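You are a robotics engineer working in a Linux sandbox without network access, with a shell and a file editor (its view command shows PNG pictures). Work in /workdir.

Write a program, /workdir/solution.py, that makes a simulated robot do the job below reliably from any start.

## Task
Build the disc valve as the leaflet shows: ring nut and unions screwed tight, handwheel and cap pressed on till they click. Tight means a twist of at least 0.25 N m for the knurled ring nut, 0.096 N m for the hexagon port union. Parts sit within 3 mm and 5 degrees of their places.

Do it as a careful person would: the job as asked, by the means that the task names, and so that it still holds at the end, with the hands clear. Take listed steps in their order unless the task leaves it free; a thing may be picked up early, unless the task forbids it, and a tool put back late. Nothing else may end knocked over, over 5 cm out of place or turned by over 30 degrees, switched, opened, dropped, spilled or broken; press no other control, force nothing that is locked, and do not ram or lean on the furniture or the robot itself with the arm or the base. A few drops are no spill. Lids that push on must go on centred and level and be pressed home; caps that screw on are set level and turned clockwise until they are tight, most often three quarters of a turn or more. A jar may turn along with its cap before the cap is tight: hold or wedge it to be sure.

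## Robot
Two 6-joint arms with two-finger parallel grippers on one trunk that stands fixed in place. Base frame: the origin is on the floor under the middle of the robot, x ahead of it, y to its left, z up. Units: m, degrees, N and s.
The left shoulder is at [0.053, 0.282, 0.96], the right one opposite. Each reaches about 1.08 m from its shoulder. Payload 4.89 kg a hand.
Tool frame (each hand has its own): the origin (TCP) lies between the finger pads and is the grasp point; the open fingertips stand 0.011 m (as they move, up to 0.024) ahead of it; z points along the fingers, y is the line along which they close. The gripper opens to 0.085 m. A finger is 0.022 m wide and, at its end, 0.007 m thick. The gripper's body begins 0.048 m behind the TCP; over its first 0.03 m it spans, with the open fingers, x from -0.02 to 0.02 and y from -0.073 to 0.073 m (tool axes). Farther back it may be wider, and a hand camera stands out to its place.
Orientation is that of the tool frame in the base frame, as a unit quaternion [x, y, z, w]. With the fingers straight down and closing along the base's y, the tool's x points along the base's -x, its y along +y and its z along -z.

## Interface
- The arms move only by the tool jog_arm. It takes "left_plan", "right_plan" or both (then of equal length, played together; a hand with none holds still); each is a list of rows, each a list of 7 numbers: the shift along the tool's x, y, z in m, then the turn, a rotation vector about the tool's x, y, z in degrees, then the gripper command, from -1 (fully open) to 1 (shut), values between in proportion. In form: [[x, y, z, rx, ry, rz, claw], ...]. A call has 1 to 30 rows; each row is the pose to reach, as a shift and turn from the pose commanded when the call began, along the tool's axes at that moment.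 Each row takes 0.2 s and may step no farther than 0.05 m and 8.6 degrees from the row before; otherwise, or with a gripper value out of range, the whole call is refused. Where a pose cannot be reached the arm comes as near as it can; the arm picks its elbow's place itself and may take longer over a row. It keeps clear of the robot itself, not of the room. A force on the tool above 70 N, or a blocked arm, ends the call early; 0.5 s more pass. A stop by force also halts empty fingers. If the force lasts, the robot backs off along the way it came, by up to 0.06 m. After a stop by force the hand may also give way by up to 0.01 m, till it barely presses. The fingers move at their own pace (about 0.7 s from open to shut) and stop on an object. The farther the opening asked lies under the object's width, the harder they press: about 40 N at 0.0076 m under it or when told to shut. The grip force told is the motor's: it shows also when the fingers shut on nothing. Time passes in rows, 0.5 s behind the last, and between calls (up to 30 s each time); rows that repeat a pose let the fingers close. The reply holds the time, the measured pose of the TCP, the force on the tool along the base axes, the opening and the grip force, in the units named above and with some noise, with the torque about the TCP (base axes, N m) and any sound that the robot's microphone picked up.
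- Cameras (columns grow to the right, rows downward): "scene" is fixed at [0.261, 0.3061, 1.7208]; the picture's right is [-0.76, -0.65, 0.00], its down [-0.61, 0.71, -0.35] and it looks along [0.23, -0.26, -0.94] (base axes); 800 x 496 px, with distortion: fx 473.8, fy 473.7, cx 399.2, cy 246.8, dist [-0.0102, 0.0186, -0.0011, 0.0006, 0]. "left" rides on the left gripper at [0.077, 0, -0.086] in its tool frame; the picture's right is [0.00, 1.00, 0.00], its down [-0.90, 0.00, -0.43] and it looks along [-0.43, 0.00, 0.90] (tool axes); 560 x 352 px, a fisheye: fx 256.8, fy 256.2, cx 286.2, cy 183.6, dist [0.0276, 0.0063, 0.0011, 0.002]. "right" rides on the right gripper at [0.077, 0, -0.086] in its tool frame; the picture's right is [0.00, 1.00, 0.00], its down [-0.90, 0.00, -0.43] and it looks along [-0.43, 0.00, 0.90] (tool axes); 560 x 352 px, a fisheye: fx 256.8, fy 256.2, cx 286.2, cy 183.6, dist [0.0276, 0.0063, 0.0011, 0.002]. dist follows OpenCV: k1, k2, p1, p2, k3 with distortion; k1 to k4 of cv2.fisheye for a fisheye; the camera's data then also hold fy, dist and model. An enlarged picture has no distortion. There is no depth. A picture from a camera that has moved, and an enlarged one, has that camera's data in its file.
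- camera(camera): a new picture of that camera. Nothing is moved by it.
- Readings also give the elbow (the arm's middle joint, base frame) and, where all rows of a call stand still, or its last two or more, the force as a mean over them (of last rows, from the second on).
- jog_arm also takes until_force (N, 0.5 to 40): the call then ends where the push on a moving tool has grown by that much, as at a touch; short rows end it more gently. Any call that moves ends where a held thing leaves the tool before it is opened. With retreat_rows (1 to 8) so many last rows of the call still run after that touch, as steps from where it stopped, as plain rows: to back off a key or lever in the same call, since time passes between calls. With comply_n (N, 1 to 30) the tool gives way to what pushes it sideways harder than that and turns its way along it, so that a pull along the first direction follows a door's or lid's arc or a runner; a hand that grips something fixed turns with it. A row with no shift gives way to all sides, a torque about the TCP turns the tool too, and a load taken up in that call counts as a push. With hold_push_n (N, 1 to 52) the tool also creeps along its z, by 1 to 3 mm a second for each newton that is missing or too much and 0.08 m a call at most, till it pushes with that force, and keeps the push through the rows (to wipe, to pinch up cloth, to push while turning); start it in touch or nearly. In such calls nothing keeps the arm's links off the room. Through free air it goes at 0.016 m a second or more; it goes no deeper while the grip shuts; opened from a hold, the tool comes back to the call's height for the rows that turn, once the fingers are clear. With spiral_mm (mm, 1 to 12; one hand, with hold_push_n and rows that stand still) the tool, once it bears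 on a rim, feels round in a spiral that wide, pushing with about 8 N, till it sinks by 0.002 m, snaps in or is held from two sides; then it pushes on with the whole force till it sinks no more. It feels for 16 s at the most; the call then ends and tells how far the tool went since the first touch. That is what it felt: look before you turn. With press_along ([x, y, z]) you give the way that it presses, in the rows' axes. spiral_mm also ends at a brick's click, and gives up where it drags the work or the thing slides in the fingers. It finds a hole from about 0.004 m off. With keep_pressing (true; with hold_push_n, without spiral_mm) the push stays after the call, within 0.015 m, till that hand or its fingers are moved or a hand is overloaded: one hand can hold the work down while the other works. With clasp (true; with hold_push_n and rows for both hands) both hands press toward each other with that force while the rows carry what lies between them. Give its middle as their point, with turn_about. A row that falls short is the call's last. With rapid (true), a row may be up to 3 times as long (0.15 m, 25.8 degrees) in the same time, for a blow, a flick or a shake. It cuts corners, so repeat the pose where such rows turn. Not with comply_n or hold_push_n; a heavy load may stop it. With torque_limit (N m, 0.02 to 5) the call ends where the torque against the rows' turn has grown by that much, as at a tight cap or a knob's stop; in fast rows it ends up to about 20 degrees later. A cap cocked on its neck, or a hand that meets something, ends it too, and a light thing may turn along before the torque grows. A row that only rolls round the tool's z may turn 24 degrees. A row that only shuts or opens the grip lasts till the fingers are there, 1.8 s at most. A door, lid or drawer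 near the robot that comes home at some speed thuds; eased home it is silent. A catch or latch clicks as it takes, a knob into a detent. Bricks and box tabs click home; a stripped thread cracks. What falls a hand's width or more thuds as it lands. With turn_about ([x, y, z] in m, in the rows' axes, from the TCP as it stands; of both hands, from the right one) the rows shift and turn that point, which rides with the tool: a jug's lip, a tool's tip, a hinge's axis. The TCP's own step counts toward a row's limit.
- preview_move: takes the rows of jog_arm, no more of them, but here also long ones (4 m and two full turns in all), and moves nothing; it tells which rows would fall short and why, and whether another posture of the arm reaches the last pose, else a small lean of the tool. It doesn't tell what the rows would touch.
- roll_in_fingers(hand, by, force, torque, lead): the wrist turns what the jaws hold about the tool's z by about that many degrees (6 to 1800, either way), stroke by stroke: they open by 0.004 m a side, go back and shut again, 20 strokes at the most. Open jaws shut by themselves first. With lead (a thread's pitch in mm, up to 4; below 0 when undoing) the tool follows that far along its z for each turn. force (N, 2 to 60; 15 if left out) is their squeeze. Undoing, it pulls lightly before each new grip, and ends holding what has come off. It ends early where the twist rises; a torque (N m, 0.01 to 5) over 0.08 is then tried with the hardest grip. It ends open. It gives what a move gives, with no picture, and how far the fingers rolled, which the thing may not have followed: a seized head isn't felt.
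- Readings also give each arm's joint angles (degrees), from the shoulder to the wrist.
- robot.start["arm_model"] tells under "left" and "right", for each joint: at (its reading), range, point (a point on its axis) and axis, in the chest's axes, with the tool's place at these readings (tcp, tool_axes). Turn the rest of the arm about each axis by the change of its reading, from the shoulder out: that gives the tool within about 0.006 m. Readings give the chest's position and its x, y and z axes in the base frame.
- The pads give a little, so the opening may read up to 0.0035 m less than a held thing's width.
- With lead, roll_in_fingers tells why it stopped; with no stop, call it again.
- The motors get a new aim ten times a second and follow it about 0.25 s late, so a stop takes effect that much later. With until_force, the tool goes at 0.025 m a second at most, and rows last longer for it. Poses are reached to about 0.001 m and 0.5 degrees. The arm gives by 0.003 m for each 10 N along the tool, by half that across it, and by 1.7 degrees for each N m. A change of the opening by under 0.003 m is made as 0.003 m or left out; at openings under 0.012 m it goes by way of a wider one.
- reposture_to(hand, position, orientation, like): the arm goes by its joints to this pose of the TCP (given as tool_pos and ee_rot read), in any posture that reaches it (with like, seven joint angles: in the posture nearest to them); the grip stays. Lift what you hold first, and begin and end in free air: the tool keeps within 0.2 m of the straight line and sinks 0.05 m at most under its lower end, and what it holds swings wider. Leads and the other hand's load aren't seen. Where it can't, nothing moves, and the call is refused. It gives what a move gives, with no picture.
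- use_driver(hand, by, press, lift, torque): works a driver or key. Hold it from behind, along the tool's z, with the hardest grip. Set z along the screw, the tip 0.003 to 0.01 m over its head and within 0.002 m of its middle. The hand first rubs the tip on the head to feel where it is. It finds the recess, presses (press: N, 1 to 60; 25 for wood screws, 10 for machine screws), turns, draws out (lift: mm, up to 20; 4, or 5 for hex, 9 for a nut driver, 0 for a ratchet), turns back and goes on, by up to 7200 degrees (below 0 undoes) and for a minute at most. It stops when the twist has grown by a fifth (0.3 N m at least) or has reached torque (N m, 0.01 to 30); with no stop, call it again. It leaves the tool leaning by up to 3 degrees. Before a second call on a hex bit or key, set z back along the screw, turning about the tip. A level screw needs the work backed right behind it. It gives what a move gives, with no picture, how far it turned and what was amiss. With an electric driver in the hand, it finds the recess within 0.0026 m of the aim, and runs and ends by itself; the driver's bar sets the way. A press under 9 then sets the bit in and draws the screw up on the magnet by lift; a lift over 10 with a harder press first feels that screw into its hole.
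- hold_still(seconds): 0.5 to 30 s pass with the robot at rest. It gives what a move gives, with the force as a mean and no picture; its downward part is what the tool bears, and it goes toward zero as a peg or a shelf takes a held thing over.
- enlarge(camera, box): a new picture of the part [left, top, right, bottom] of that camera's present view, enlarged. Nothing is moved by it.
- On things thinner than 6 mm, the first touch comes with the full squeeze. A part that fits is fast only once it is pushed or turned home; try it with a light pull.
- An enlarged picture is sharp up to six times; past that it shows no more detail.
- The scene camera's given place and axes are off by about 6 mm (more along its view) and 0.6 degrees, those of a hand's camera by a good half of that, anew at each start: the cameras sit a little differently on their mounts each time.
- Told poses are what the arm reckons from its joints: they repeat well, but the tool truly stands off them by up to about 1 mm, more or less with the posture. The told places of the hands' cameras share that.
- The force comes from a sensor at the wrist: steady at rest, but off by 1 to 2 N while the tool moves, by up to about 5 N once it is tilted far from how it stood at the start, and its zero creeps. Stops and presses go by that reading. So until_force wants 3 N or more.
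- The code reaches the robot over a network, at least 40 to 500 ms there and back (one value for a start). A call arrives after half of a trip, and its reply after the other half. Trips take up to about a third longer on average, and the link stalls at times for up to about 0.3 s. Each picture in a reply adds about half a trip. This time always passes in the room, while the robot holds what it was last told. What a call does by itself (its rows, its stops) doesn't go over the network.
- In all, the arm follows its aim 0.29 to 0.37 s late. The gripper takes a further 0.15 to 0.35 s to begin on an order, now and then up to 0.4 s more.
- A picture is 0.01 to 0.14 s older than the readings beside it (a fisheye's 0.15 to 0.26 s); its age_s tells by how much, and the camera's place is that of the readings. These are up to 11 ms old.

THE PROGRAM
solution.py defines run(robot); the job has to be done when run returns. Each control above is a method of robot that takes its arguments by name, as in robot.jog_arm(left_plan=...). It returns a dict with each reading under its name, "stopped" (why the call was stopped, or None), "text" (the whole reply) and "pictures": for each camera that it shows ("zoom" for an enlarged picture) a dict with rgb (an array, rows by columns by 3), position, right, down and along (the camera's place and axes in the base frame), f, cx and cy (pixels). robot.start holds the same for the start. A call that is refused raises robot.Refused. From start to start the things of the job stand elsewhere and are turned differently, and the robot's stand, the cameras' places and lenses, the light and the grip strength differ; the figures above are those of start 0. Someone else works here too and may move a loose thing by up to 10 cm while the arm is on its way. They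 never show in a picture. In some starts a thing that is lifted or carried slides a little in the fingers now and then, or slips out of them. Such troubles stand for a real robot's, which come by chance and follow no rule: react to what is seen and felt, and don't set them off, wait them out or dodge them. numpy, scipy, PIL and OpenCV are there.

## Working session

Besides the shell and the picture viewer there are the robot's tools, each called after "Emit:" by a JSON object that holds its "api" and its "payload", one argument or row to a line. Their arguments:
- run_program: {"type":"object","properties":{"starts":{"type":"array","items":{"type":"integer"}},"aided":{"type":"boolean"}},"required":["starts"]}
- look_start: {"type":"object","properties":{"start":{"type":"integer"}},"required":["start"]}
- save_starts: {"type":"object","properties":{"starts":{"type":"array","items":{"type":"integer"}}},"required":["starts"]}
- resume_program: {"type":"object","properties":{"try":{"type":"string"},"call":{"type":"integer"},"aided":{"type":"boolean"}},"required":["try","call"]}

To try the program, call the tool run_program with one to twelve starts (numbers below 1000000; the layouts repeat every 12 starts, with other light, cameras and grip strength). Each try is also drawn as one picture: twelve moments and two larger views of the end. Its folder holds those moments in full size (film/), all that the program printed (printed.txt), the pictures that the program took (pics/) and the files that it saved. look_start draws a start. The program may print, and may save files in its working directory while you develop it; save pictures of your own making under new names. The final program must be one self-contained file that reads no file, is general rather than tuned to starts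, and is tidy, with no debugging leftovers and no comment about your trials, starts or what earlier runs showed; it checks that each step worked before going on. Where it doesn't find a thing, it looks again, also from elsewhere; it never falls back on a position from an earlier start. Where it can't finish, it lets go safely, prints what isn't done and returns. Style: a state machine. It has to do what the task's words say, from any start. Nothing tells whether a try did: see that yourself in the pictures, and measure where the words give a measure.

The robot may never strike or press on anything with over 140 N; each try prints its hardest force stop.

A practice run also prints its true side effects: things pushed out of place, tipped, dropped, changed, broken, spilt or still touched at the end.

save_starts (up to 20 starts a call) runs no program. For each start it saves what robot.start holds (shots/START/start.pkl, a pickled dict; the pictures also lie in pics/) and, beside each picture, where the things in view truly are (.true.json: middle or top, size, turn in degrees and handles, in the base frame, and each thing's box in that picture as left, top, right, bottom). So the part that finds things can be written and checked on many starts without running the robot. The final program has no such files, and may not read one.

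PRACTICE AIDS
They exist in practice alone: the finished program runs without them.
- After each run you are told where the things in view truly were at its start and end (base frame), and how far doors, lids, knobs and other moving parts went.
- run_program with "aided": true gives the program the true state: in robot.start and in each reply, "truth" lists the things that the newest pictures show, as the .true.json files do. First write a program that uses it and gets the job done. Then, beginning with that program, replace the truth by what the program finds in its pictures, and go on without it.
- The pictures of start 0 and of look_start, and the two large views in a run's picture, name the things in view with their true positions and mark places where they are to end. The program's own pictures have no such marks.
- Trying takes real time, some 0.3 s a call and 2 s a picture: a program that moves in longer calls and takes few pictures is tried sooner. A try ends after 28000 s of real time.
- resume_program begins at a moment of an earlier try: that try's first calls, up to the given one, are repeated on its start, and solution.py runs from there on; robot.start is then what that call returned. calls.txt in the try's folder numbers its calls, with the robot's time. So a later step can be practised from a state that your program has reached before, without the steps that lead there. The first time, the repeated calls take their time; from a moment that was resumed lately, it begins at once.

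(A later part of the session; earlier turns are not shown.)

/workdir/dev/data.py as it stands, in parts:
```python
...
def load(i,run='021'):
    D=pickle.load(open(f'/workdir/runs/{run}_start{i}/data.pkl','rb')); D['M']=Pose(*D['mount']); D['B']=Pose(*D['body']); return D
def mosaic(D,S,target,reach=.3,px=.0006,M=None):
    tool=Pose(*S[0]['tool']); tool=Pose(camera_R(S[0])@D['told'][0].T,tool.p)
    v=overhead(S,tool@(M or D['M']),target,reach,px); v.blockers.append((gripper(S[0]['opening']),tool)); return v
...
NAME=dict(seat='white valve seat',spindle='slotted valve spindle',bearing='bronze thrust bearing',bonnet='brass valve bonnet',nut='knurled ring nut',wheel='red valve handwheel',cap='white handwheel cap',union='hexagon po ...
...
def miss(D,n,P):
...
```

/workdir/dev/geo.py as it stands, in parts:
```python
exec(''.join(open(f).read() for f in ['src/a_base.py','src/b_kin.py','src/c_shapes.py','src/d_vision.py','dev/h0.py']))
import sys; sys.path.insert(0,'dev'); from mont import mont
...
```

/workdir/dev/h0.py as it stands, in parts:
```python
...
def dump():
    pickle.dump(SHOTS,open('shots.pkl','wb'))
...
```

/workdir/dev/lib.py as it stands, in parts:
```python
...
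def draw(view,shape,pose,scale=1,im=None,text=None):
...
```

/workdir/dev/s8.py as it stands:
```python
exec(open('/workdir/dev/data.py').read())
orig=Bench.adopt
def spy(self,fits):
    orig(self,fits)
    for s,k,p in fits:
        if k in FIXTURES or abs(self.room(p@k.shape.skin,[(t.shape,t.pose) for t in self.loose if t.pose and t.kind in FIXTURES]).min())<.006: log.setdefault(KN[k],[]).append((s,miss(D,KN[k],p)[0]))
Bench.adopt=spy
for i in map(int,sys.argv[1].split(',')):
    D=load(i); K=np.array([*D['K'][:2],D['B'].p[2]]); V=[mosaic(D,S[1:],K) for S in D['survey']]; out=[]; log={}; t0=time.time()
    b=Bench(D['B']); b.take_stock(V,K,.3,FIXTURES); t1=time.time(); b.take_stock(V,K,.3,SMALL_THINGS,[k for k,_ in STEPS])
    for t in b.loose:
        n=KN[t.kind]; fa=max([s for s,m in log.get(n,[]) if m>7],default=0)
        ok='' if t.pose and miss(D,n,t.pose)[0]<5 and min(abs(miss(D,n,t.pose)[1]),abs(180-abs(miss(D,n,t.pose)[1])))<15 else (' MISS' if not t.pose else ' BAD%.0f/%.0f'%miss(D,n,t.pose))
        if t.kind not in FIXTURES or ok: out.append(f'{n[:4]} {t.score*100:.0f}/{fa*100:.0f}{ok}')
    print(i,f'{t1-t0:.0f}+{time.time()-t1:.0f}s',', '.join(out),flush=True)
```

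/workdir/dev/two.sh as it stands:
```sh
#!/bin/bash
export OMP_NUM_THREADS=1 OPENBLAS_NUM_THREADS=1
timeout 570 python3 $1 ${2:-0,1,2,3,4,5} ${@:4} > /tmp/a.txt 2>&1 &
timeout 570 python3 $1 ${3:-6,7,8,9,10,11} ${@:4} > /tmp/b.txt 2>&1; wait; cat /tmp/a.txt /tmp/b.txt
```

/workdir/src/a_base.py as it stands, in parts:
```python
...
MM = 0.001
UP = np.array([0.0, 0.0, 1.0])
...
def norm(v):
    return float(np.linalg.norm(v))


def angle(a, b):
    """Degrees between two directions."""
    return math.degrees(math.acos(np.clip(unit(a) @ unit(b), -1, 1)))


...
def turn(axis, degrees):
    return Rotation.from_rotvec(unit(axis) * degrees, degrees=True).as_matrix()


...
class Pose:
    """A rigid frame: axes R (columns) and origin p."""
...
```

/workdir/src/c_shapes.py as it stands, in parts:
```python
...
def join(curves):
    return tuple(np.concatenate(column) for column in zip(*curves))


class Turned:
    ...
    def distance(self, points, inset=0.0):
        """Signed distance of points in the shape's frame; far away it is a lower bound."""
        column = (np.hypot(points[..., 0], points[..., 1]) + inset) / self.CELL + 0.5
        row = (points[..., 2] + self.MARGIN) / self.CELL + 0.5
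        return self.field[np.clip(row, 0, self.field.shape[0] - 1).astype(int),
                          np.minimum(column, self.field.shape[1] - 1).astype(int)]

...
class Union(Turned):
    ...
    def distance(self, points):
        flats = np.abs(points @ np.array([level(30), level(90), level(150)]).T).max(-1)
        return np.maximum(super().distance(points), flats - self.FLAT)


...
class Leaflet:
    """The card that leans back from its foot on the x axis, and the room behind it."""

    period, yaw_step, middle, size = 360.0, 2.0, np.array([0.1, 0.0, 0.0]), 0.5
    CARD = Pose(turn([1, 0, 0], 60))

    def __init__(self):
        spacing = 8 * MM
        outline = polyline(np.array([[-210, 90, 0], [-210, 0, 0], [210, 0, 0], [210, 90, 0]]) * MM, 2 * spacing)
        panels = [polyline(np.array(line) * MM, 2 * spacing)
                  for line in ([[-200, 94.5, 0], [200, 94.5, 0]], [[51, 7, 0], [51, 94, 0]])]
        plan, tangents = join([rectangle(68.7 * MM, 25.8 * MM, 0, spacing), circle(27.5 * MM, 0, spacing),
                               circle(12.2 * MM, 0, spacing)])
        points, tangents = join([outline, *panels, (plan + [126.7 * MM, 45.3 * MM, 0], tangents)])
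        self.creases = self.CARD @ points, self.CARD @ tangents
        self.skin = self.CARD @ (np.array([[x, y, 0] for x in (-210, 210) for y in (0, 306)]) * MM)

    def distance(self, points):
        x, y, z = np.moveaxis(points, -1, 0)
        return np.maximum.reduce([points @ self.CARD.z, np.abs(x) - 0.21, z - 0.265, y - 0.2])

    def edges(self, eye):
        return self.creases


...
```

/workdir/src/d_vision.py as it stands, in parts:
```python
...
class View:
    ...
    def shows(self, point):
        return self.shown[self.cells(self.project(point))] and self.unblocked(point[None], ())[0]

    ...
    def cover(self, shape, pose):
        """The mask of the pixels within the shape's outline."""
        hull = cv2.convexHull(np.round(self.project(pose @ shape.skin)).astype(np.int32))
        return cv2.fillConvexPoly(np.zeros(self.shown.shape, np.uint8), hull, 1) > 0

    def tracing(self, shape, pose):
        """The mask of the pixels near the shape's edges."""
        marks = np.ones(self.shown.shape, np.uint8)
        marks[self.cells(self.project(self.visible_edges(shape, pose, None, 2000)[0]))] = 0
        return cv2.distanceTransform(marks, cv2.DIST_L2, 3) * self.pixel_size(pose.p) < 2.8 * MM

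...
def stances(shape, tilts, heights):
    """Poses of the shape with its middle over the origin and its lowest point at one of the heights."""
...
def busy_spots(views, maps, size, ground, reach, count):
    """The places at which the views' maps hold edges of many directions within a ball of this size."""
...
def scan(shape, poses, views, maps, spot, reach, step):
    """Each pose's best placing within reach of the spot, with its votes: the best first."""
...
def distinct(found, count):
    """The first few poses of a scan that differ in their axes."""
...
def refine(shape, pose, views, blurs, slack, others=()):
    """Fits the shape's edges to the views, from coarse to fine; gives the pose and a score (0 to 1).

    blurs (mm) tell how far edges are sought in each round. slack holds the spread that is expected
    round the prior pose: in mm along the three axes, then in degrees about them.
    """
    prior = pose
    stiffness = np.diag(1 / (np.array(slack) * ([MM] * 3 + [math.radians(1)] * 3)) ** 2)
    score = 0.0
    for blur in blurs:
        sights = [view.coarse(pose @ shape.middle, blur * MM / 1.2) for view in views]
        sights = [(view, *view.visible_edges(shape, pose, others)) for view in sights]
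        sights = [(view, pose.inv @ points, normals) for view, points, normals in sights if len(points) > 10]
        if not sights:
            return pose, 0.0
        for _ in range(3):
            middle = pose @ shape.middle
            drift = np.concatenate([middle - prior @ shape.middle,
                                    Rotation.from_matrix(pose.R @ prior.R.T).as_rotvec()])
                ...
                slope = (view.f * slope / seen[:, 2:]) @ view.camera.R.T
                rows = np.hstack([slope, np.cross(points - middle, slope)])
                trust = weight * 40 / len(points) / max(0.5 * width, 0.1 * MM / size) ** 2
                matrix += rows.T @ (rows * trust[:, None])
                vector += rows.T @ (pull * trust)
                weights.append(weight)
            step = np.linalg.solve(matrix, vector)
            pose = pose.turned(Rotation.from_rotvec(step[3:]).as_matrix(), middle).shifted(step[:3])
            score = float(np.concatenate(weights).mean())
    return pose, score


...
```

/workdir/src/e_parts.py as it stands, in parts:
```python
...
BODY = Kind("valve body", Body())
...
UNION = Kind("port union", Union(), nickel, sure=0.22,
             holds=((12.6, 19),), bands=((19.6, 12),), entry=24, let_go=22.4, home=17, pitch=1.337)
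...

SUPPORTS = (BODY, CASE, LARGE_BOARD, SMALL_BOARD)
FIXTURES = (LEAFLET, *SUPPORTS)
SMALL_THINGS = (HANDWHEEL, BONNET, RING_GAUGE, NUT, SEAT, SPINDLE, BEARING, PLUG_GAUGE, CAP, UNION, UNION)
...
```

View /workdir/dev/a.png

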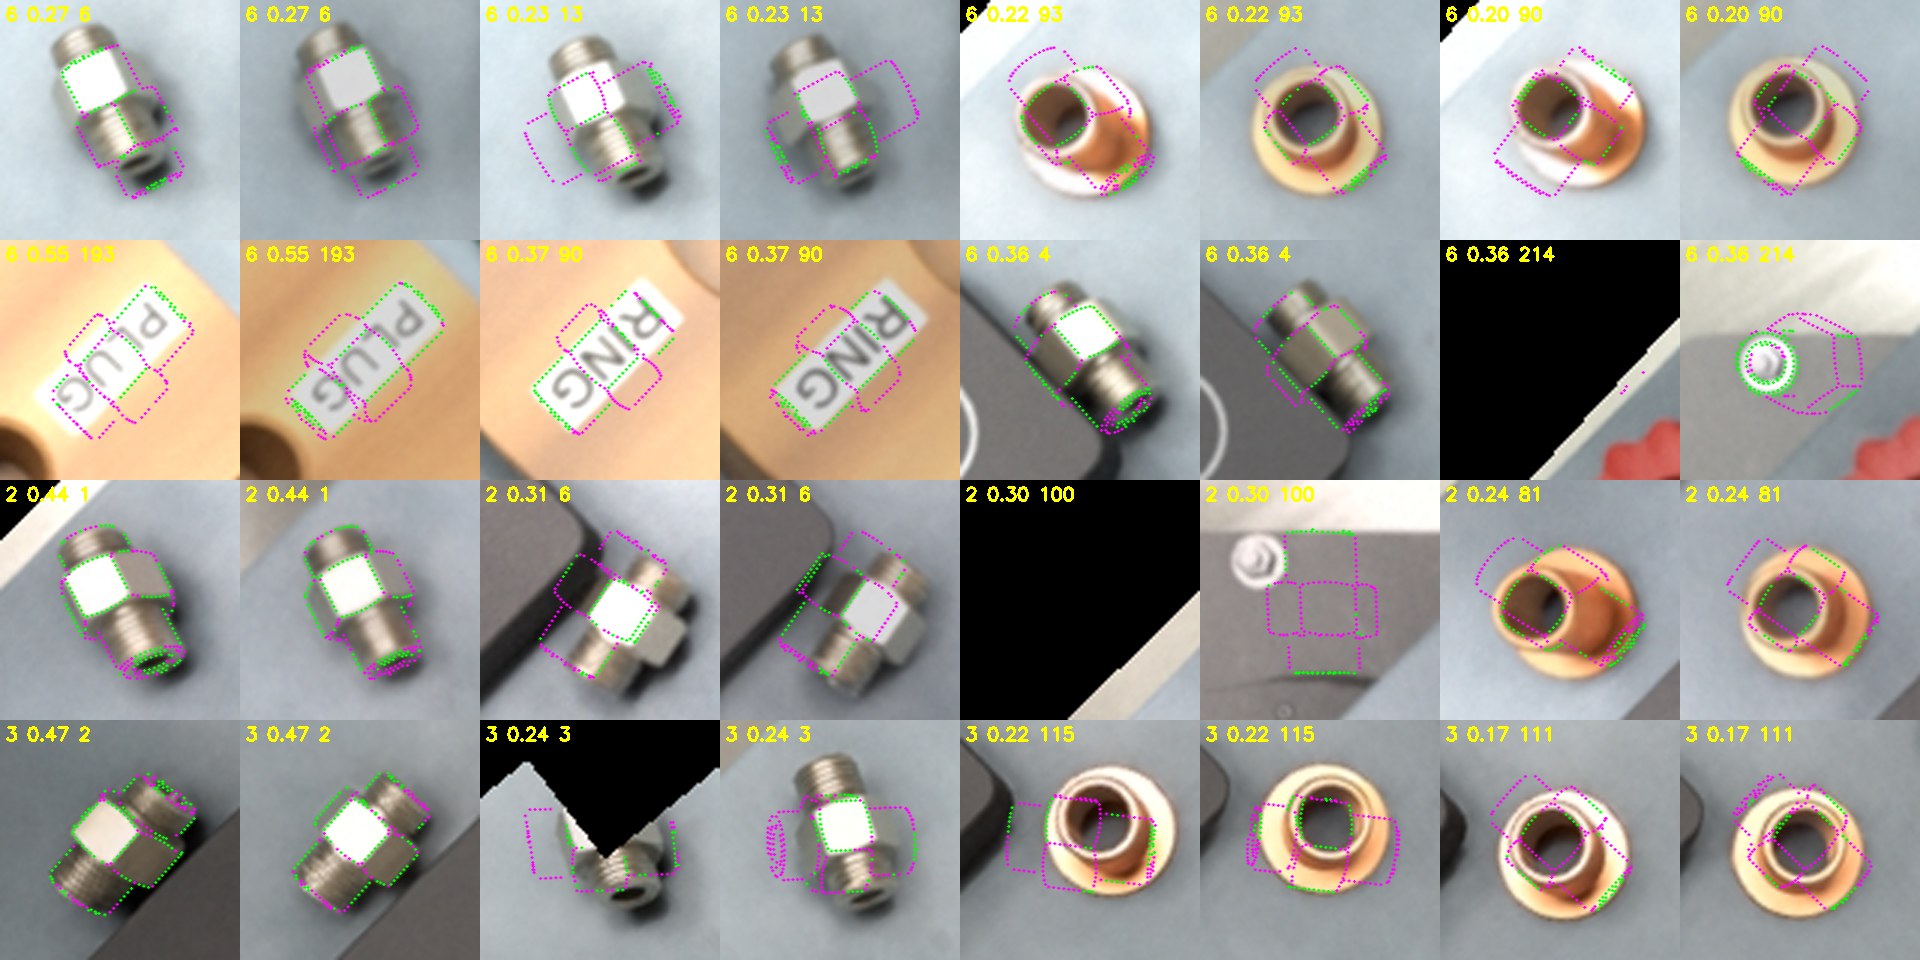

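```bash
cd /workdir; python3 - <<'E'
p='src/d_vision.py'; s=open(p).read()
s=s.replace('''            score = float(np.concatenate(weights).mean())
    return pose, score
''','''    weights = np.concatenate(weights)
    thirds = np.clip(np.concatenate([local[:, 2] for _, local, _ in sights]) * 3 // shape.height, 0, 2)
    means = [(weights[thirds == k].sum() + 8 * weights.mean()) / ((thirds == k).sum() + 8) for k in range(3)]
    return pose, float(0.7 * weights.mean() + 0.3 * min(means))
''').replace('''** 2)
    score = 0.0
    for blur''','''** 2)
    for blur''')
open(p,'w').write(s)
p='src/c_shapes.py'; s=open(p).read()
s=s.replace("period, yaw_step, middle, size = 360.0, 2.0, np.array([0.1, 0.0, 0.0]), 0.5","period, yaw_step, middle, size, height = 360.0, 2.0, np.array([0.1, 0.0, 0.0]), 0.5, 0.265")
open(p,'w').write(s)
E
cat > src/g_bench.py <<'E'


# ---------------------------------------------------------------- what stands on the bench

class Thing:
    """One thing of a kind. Its pose is None while it is lost or held."""

    def __init__(self, kind):
        self.kind, self.shape = kind, kind.shape
        self.pose, self.score = None, 0.0

    @property
    def middle(self):
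        return self.pose @ self.shape.middle


class Bench:
    """The things that the camera has found, and the search for them."""

    ANY_TILT = np.linspace(0, 180, 13)

    def __init__(self, body):
        self.loose = [Thing(kind) for kind in FIXTURES + SMALL_THINGS]
        self.body = self.loose[FIXTURES.index(BODY)]
        self.body.pose = body
        self.top = body.p[2]
        self.fitted = []
        self.decoys = []

    def solids(self, *but):
        """The shape and pose of everything that is known, the parts on the valve included."""
        found = [(t.shape, t.pose) for t in self.loose if t.pose and t not in but]
        if self.body.pose:
            found += [(t.shape, self.body.pose @ t.pose) for t in self.fitted if t not in but]
        return found

    def room(self, points, solids):
        """How far each point is from the bench top and the solids, up to 30 mm."""
        room = np.minimum(points[..., 2] - self.top, 30 * MM)
        for shape, pose in solids:
            near = np.linalg.norm(points - pose @ shape.middle, axis=-1) < shape.size + 30 * MM
            if near.any():
                room[near] = np.minimum(room[near], shape.distance(pose.inv @ points[near]))
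        return room

    def tints(self, view):
        """Lightness, warmth and greenness of each pixel; None where no board shows to compare with."""
        boards = [view.cover(t.shape, t.pose) for t in self.loose if t.pose and t.kind in BOARDS]
        black = np.any(boards, axis=0) & view.shown
        if black.sum() < 3000:
            return None
        tones = np.log(cv2.medianBlur(np.uint8(np.minimum(view.rgb / 2, 255)), 7) + np.float32(2))
        red, green, blue = np.moveaxis(tones, 2, 0)
        tints = [(red + green + blue) / 3, red - blue, green - (red + blue) / 2]
        return [tint - np.median(tint[black]) for tint in tints]

    def take_stock(self, views, centre, reach, kinds, wanted=(), supports=BOARDS):
        """Follows the known things of these kinds and seeks the lost ones, the wanted in any pose."""
        ground = np.array([*centre[:2], self.top])
        tints = [self.tints(view) for view in views]
        for thing in self.loose:
            if thing.kind in kinds and thing.pose and any(view.shows(thing.middle) for view in views):
                guess, thing.pose = thing.pose, None
                self.adopt([self.fit(thing.kind, guess, views, tints)])
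        for sought, tilts in ((set(kinds) - {UNION}, [0]), (set(wanted) - {UNION}, self.ANY_TILT),
                              (set(kinds) & {UNION}, [90]), (set(wanted) & {UNION}, self.ANY_TILT)):
            lost = dict.fromkeys(thing.kind for thing in self.loose if thing.kind in sought and not thing.pose)
            self.adopt([self.fit(kind, guess, views, tints) for kind in lost
                        for guess in self.guesses(kind, tilts, views, tints, ground, reach, supports)])

    def guesses(self, kind, tilts, views, tints, ground, reach, supports):
        """Poses at which the views show edges like those of this kind that nothing known explains."""
        shape, large = kind.shape, kind in FIXTURES
        step = 3 * MM if large else 1.3 * MM
        below = [thing for thing in self.loose if thing.pose and thing.kind in supports and not large]
        known = self.solids(*below) + [(shape, pose) for other, pose in self.decoys if other is kind]
        coarse, maps = [view.coarse(ground, step) for view in views], []
        for view, small, tint in zip(views, coarse, tints):
            gate = kind.tint(*tint) & view.shown if kind.tint and tint else view.shown
            gate = cv2.dilate(np.uint8(gate), np.ones((11, 11)))
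            gate = cv2.resize(gate, small.shown.shape[::-1], interpolation=cv2.INTER_NEAREST) > 0
            for other, pose in known:
                gate &= ~small.cover(other, pose) & ~small.tracing(other, pose)
            maps.append(small.edge_maps * gate)
        poses = stances(shape, tilts, [0] if large else [0, 8 * MM, 16 * MM])
        if max(tilts) > 0:
            unexplained = [layers * ~np.any([view.tracing(t.shape, t.pose) for t in below], axis=0)
                           for view, layers in zip(coarse, maps)]
            return [pose for spot in busy_spots(coarse, unexplained, min(shape.size, 25 * MM), ground, reach, 4)
                    for pose in distinct(scan(shape, poses, coarse, maps, spot, shape.size, step), 6)]
        count = 1 if large else math.ceil(reach / 0.06)
        middles = ((np.arange(count) + 0.5) * 2 / count - 1) * reach
        found = [pair for x, y in itertools.product(middles, middles)
                 for pair in scan(shape, poses, coarse, maps, ground + [x, y, 0], reach / count, step)[:3]]
        return [pose for _, pose in sorted(found, key=lambda pair: -pair[0])[:10]]

    def fit(self, kind, guess, views, tints):
        """The guess refined, and a score for how well edges and tint agree with the kind."""
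        slack = [5, 5, 0.5, 0.1, 0.1, 3] if kind in FIXTURES else [3, 3, 6, 6, 6, 10]
        pose, score = refine(kind.shape, guess, views, [2.5, 1.5, 1, 0.6], slack, self.solids())
        shares = [kind.tint(*(t[mask] for t in tint)).mean() for view, tint in zip(views, tints)
                  if kind.tint and tint and (mask := view.cover(kind.shape, pose) & view.shown).any()]
        return score * min(1, max(shares, default=1) / 0.4), kind, pose

    def adopt(self, fits):
        """Gives lost things the fits that rest on something without sinking into it, the best first."""
        for score, kind, pose in sorted(fits, key=lambda fit: -fit[0]):
            thing = next((t for t in self.loose if t.kind is kind and not t.pose), None)
            if thing and score > kind.sure and (kind in FIXTURES or self.rests(kind.shape, pose)):
                thing.pose, thing.score = pose, score

    def rests(self, shape, pose):
        middle = pose @ shape.middle
        crowded = any(norm(t.middle - middle) < 0.5 * (t.shape.size + shape.size)
                      for t in self.loose if t.pose and t.kind not in FIXTURES)
        return not crowded and abs(self.room(pose @ shape.skin, self.solids()).min()) < 6 * MM

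    def close_fit(self, thing, views, reach):
        """The pose and score of the thing in close views, within reach of where it was thought to be."""
        shape, others = thing.shape, self.solids(thing)
        attempt = lambda guess: refine(shape, guess, views, [1.5, 1, 0.6, 0.4, 0.25], [3, 3, 3, 8, 8, 8], others)
        fits = [attempt(thing.pose)]
        if fits[0][1] < 0.55 or angle(fits[0][0].z, UP) > 8:
            ground = np.array([*thing.middle[:2], self.top])
            foot = max((thing.pose @ shape.skin)[:, 2].min() - self.top, 0)
            poses = stances(shape, self.ANY_TILT, [0] if foot < 4 * MM else [0, foot])
            coarse = [view.coarse(ground, 1 * MM) for view in views]
            found = scan(shape, poses, coarse, [view.edge_maps for view in coarse], ground, reach, 1 * MM)
            fits += [attempt(guess) for guess in distinct(found, 10)]
        best = max(fits, key=lambda fit: fit[1])[0]
        if thing.kind is UNION:
            end_over_end = Pose(turn([1, 0, 0], 180), 24 * MM * UP)
            fits += [attempt(best @ end_over_end), attempt(best)]
        self.log = fits
        return max(fits, key=lambda fit: fit[1])
E
sed -i 's/^SUPPORTS = (BODY, CASE, LARGE_BOARD, SMALL_BOARD)/BOARDS = (LARGE_BOARD, SMALL_BOARD)\nSUPPORTS = (BODY, CASE, *BOARDS)/' src/e_parts.py
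cat >> dev/s8.py <<'E'
    pickle.dump([(KN[t.kind],t.pose and (t.pose.R,t.pose.p)) for t in b.loose],open(f'/tmp/stock{i}.pkl','wb'))
E
dev/two.sh dev/s8.py
cat > dev/s13.py <<'E'
exec(open('/workdir/dev/data.py').read())
ims=[]
for i in map(int,sys.argv[1].split(',')):
    D=load(i); b=Bench(D['B']); out=[]; t0=time.time()
    for t,(n,P) in zip(b.loose,pickle.load(open(f'/tmp/stock{i}.pkl','rb'))): t.pose=P and Pose(*P)
    for name,tr,S in D['close']:
        c=np.array(tr['centre']); T=[t for t in b.loose if t.pose and NAME[KN[t.kind]]==name and norm(t.middle-c)<.02]
        if not T: out.append(name+' none'); continue
        t=T[0]; n=KN[t.kind]; v=mosaic(D,[S],t.middle,.05,.00022); P,s=b.close_fit(t,[v],.008); m=miss(D,n,P)
        alt=max([q for A,q in b.log if angle(A.z,P.z)>30],default=0)
        out.append(f'{n[:4]} {s*100:.0f}/{alt*100:.0f} {m[0]:.1f}/{m[1]:.0f}')
        if n=='union' or m[0]>3 or abs(m[1])>5: ims.append(cv2.resize(draw(v,t.shape,P,text=f'{i} {s:.2f} {alt:.2f}')[77:-77,77:-77],(300,300)))
    print(i,f'{time.time()-t0:.0f}s',', '.join(out),flush=True)
while len(ims)%6: ims.append(ims[0]*0)
cv2.imwrite(f'/tmp/u{sys.argv[1][0]}.png',np.vstack([np.hstack(ims[k:k+6]) for k in range(0,len(ims),6)]))
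E
dev/two.sh dev/s13.py;  python3 -c "
import cv2,numpy as np
cv2.imwrite('/workdir/dev/a.png',np.vstack([cv2.imread('/tmp/u0.png'),cv2.imread('/tmp/u6.png')]))"
```

```text
0 10+9s whee 60/14, bonn 48/3, ring 44/27, nut 68/27, seat 59/0, spin 53/41, bear 65/14, plug 40/33, cap 50/24, unio 49/20, unio 40/20
1 10+14s whee 62/10, bonn 50/13, ring 51/19, nut 78/7, seat 65/45, spin 53/33, bear 61/4, plug 46/30, cap 61/19, unio 44/17, unio 34/17
2 10+8s whee 40/5, bonn 51/1, ring 41/23, nut 82/2, seat 62/17, spin 49/34, bear 53/10, plug 43/21, cap 64/4, unio 40/16, unio 34/16
3 10+8s whee 62/5, bonn 55/4, ring 55/27, nut 77/8, seat 67/46, spin 53/45, bear 58/18, plug 43/25, cap 63/7, unio 44/17, unio 25/17 BAD7/-10
4 9+8s whee 63/2, bonn 52/2, ring 47/10, nut 55/5, seat 61/25, spin 51/39, bear 46/13, plug 41/31, cap 57/6, unio 41/18, unio 33/18 BAD5/2
5 10+8s whee 63/4, bonn 52/3, ring 51/26, nut 80/5, seat 66/16, spin 52/29, bear 56/15, plug 46/33, cap 66/7, unio 51/22, unio 45/22
6 10+9s whee 60/35, bonn 49/2, ring 50/23, nut 76/12, seat 56/36, spin 52/34, bear 47/5, plug 41/29, cap 54/3, unio 35/17, unio 28/17
7 11+12s whee 66/12, bonn 56/5, ring 45/7, nut 81/24, seat 74/47, spin 54/21, bear 70/4, plug 41/34, cap 59/2, unio 46/29, unio 29/29 BAD7/4
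8 10+8s whee 61/4, bonn 62/2, ring 51/12, nut 79/25, seat 62/19, spin 58/39, bear 57/6, plug 48/17, cap 59/7, unio 46/10, unio 43/10
9 10+14s whee 58/12, bonn 64/4, ring 46/20, nut 56/29, seat 62/15, spin 47/41, bear 59/22, plug 41/34, cap 60/33, unio 38/14, unio 36/14
10 10+9s whee 62/7, bonn 54/1, ring 50/19, nut 80/20, seat 51/22, spin 51/41, bear 57/10, plug 42/28, cap 65/7, unio 32/21, unio 32/21
11 10+8s whee 65/10, bonn 52/1, ring 46/21, nut 82/24, seat 65/16, spin 52/36, bear 58/12, plug 45/34, cap 61/7, unio 48/20, unio 47/20
0 2s seat 68/0 0.8/0, spin 63/0 1.4/0, bear 66/0 0.6/0, bonn 67/0 0.6/0, nut 78/0 0.7/0, unio 55/34 1.6/-1, unio 55/32 0.8/0, whee 75/0 0.7/0, cap 71/0 0.8/0
1 2s seat 74/0 0.6/0, spin 64/0 1.1/0, bear 67/0 0.8/0, bonn 60/26 2.6/-0, nut 82/0 1.1/0, unio 56/39 1.0/-0, unio 50/32 1.6/-2, whee 80/0 0.6/0, cap 78/0 1.0/0
2 2s seat 63/0 1.0/0, spin 61/0 1.3/0, bear 64/0 0.6/0, bonn 64/0 1.0/0, nut 75/0 0.3/0, unio 55/33 0.3/0, unio 41/27 1.8/1, whee 74/59 1.4/0, cap 76/0 0.9/0
3 2s seat 61/0 0.2/0, spin 61/0 1.4/0, bear 66/0 1.2/0, bonn 70/0 1.0/0, nut 82/0 1.5/0, unio 55/35 0.8/-0, unio 47/36 2.8/-1, whee 80/0 0.9/0, cap 78/0 0.4/0
4 2s seat 65/0 0.7/0, spin 60/0 1.5/0, bear 62/0 1.2/0, bonn 62/0 1.1/0, nut 59/20 1.3/0, unio 37/33 1.4/-1, unio 59/41 1.0/-0, whee 72/0 0.8/0, cap 71/0 0.7/0
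5 2s seat 74/0 1.5/0, spin 63/0 2.2/0, bear 68/0 0.9/0, bonn 70/0 1.2/0, nut 83/0 1.4/0, unio 49/33 0.9/0, unio 58/39 0.9/-0, whee 83/0 1.1/0, cap 73/0 0.7/0
6 2s seat 66/0 1.0/0, spin 60/0 1.2/0, bear 64/0 1.4/0, bonn 65/0 0.9/0, nut 76/0 1.6/0, unio 35/29 2.5/19, unio 37/30 3.0/1, whee 79/0 0.7/0, cap 71/0 0.2/0
7 2s seat 81/81 0.7/-0, spin 65/0 0.7/0, bear 69/0 0.8/0, bonn 71/0 0.9/0, nut 84/0 1.3/0, unio 60/33 0.7/0, unio 61/33 0.4/0, whee 81/0 0.3/0, cap 80/0 0.7/0
8 2s seat 66/0 0.4/0, spin 60/0 1.4/0, bear 66/0 1.2/0, bonn 70/0 0.4/0, nut 85/0 0.7/0, unio 54/35 0.5/-0, unio 59/36 0.2/0, whee 80/0 0.5/0, cap 82/0 0.7/0
9 2s seat 65/0 2.3/0, spin 60/0 2.3/0, bear 63/0 1.0/0, bonn 65/0 1.1/0, nut 78/24 1.7/-0, unio 51/47 1.8/-0, unio 47/39 4.4/-4, whee 80/0 1.3/0, cap 72/0 1.2/0
10 2s seat 70/0 0.7/0, spin 63/0 0.9/0, bear 63/0 0.6/0, bonn 68/0 0.5/0, nut 79/0 1.2/0, unio 47/31 0.5/-1, unio 46/35 0.5/-1, whee 82/0 0.8/0, cap 77/0 0.5/0
11 2s seat 71/0 0.9/0, spin 63/0 1.5/0, bear 65/0 0.9/0, bonn 67/0 0.7/0, nut 79/0 1.0/0, unio 49/35 0.2/-0, unio 43/33 2.3/1, whee 78/0 0.4/0, cap 73/0 0.8/0
```

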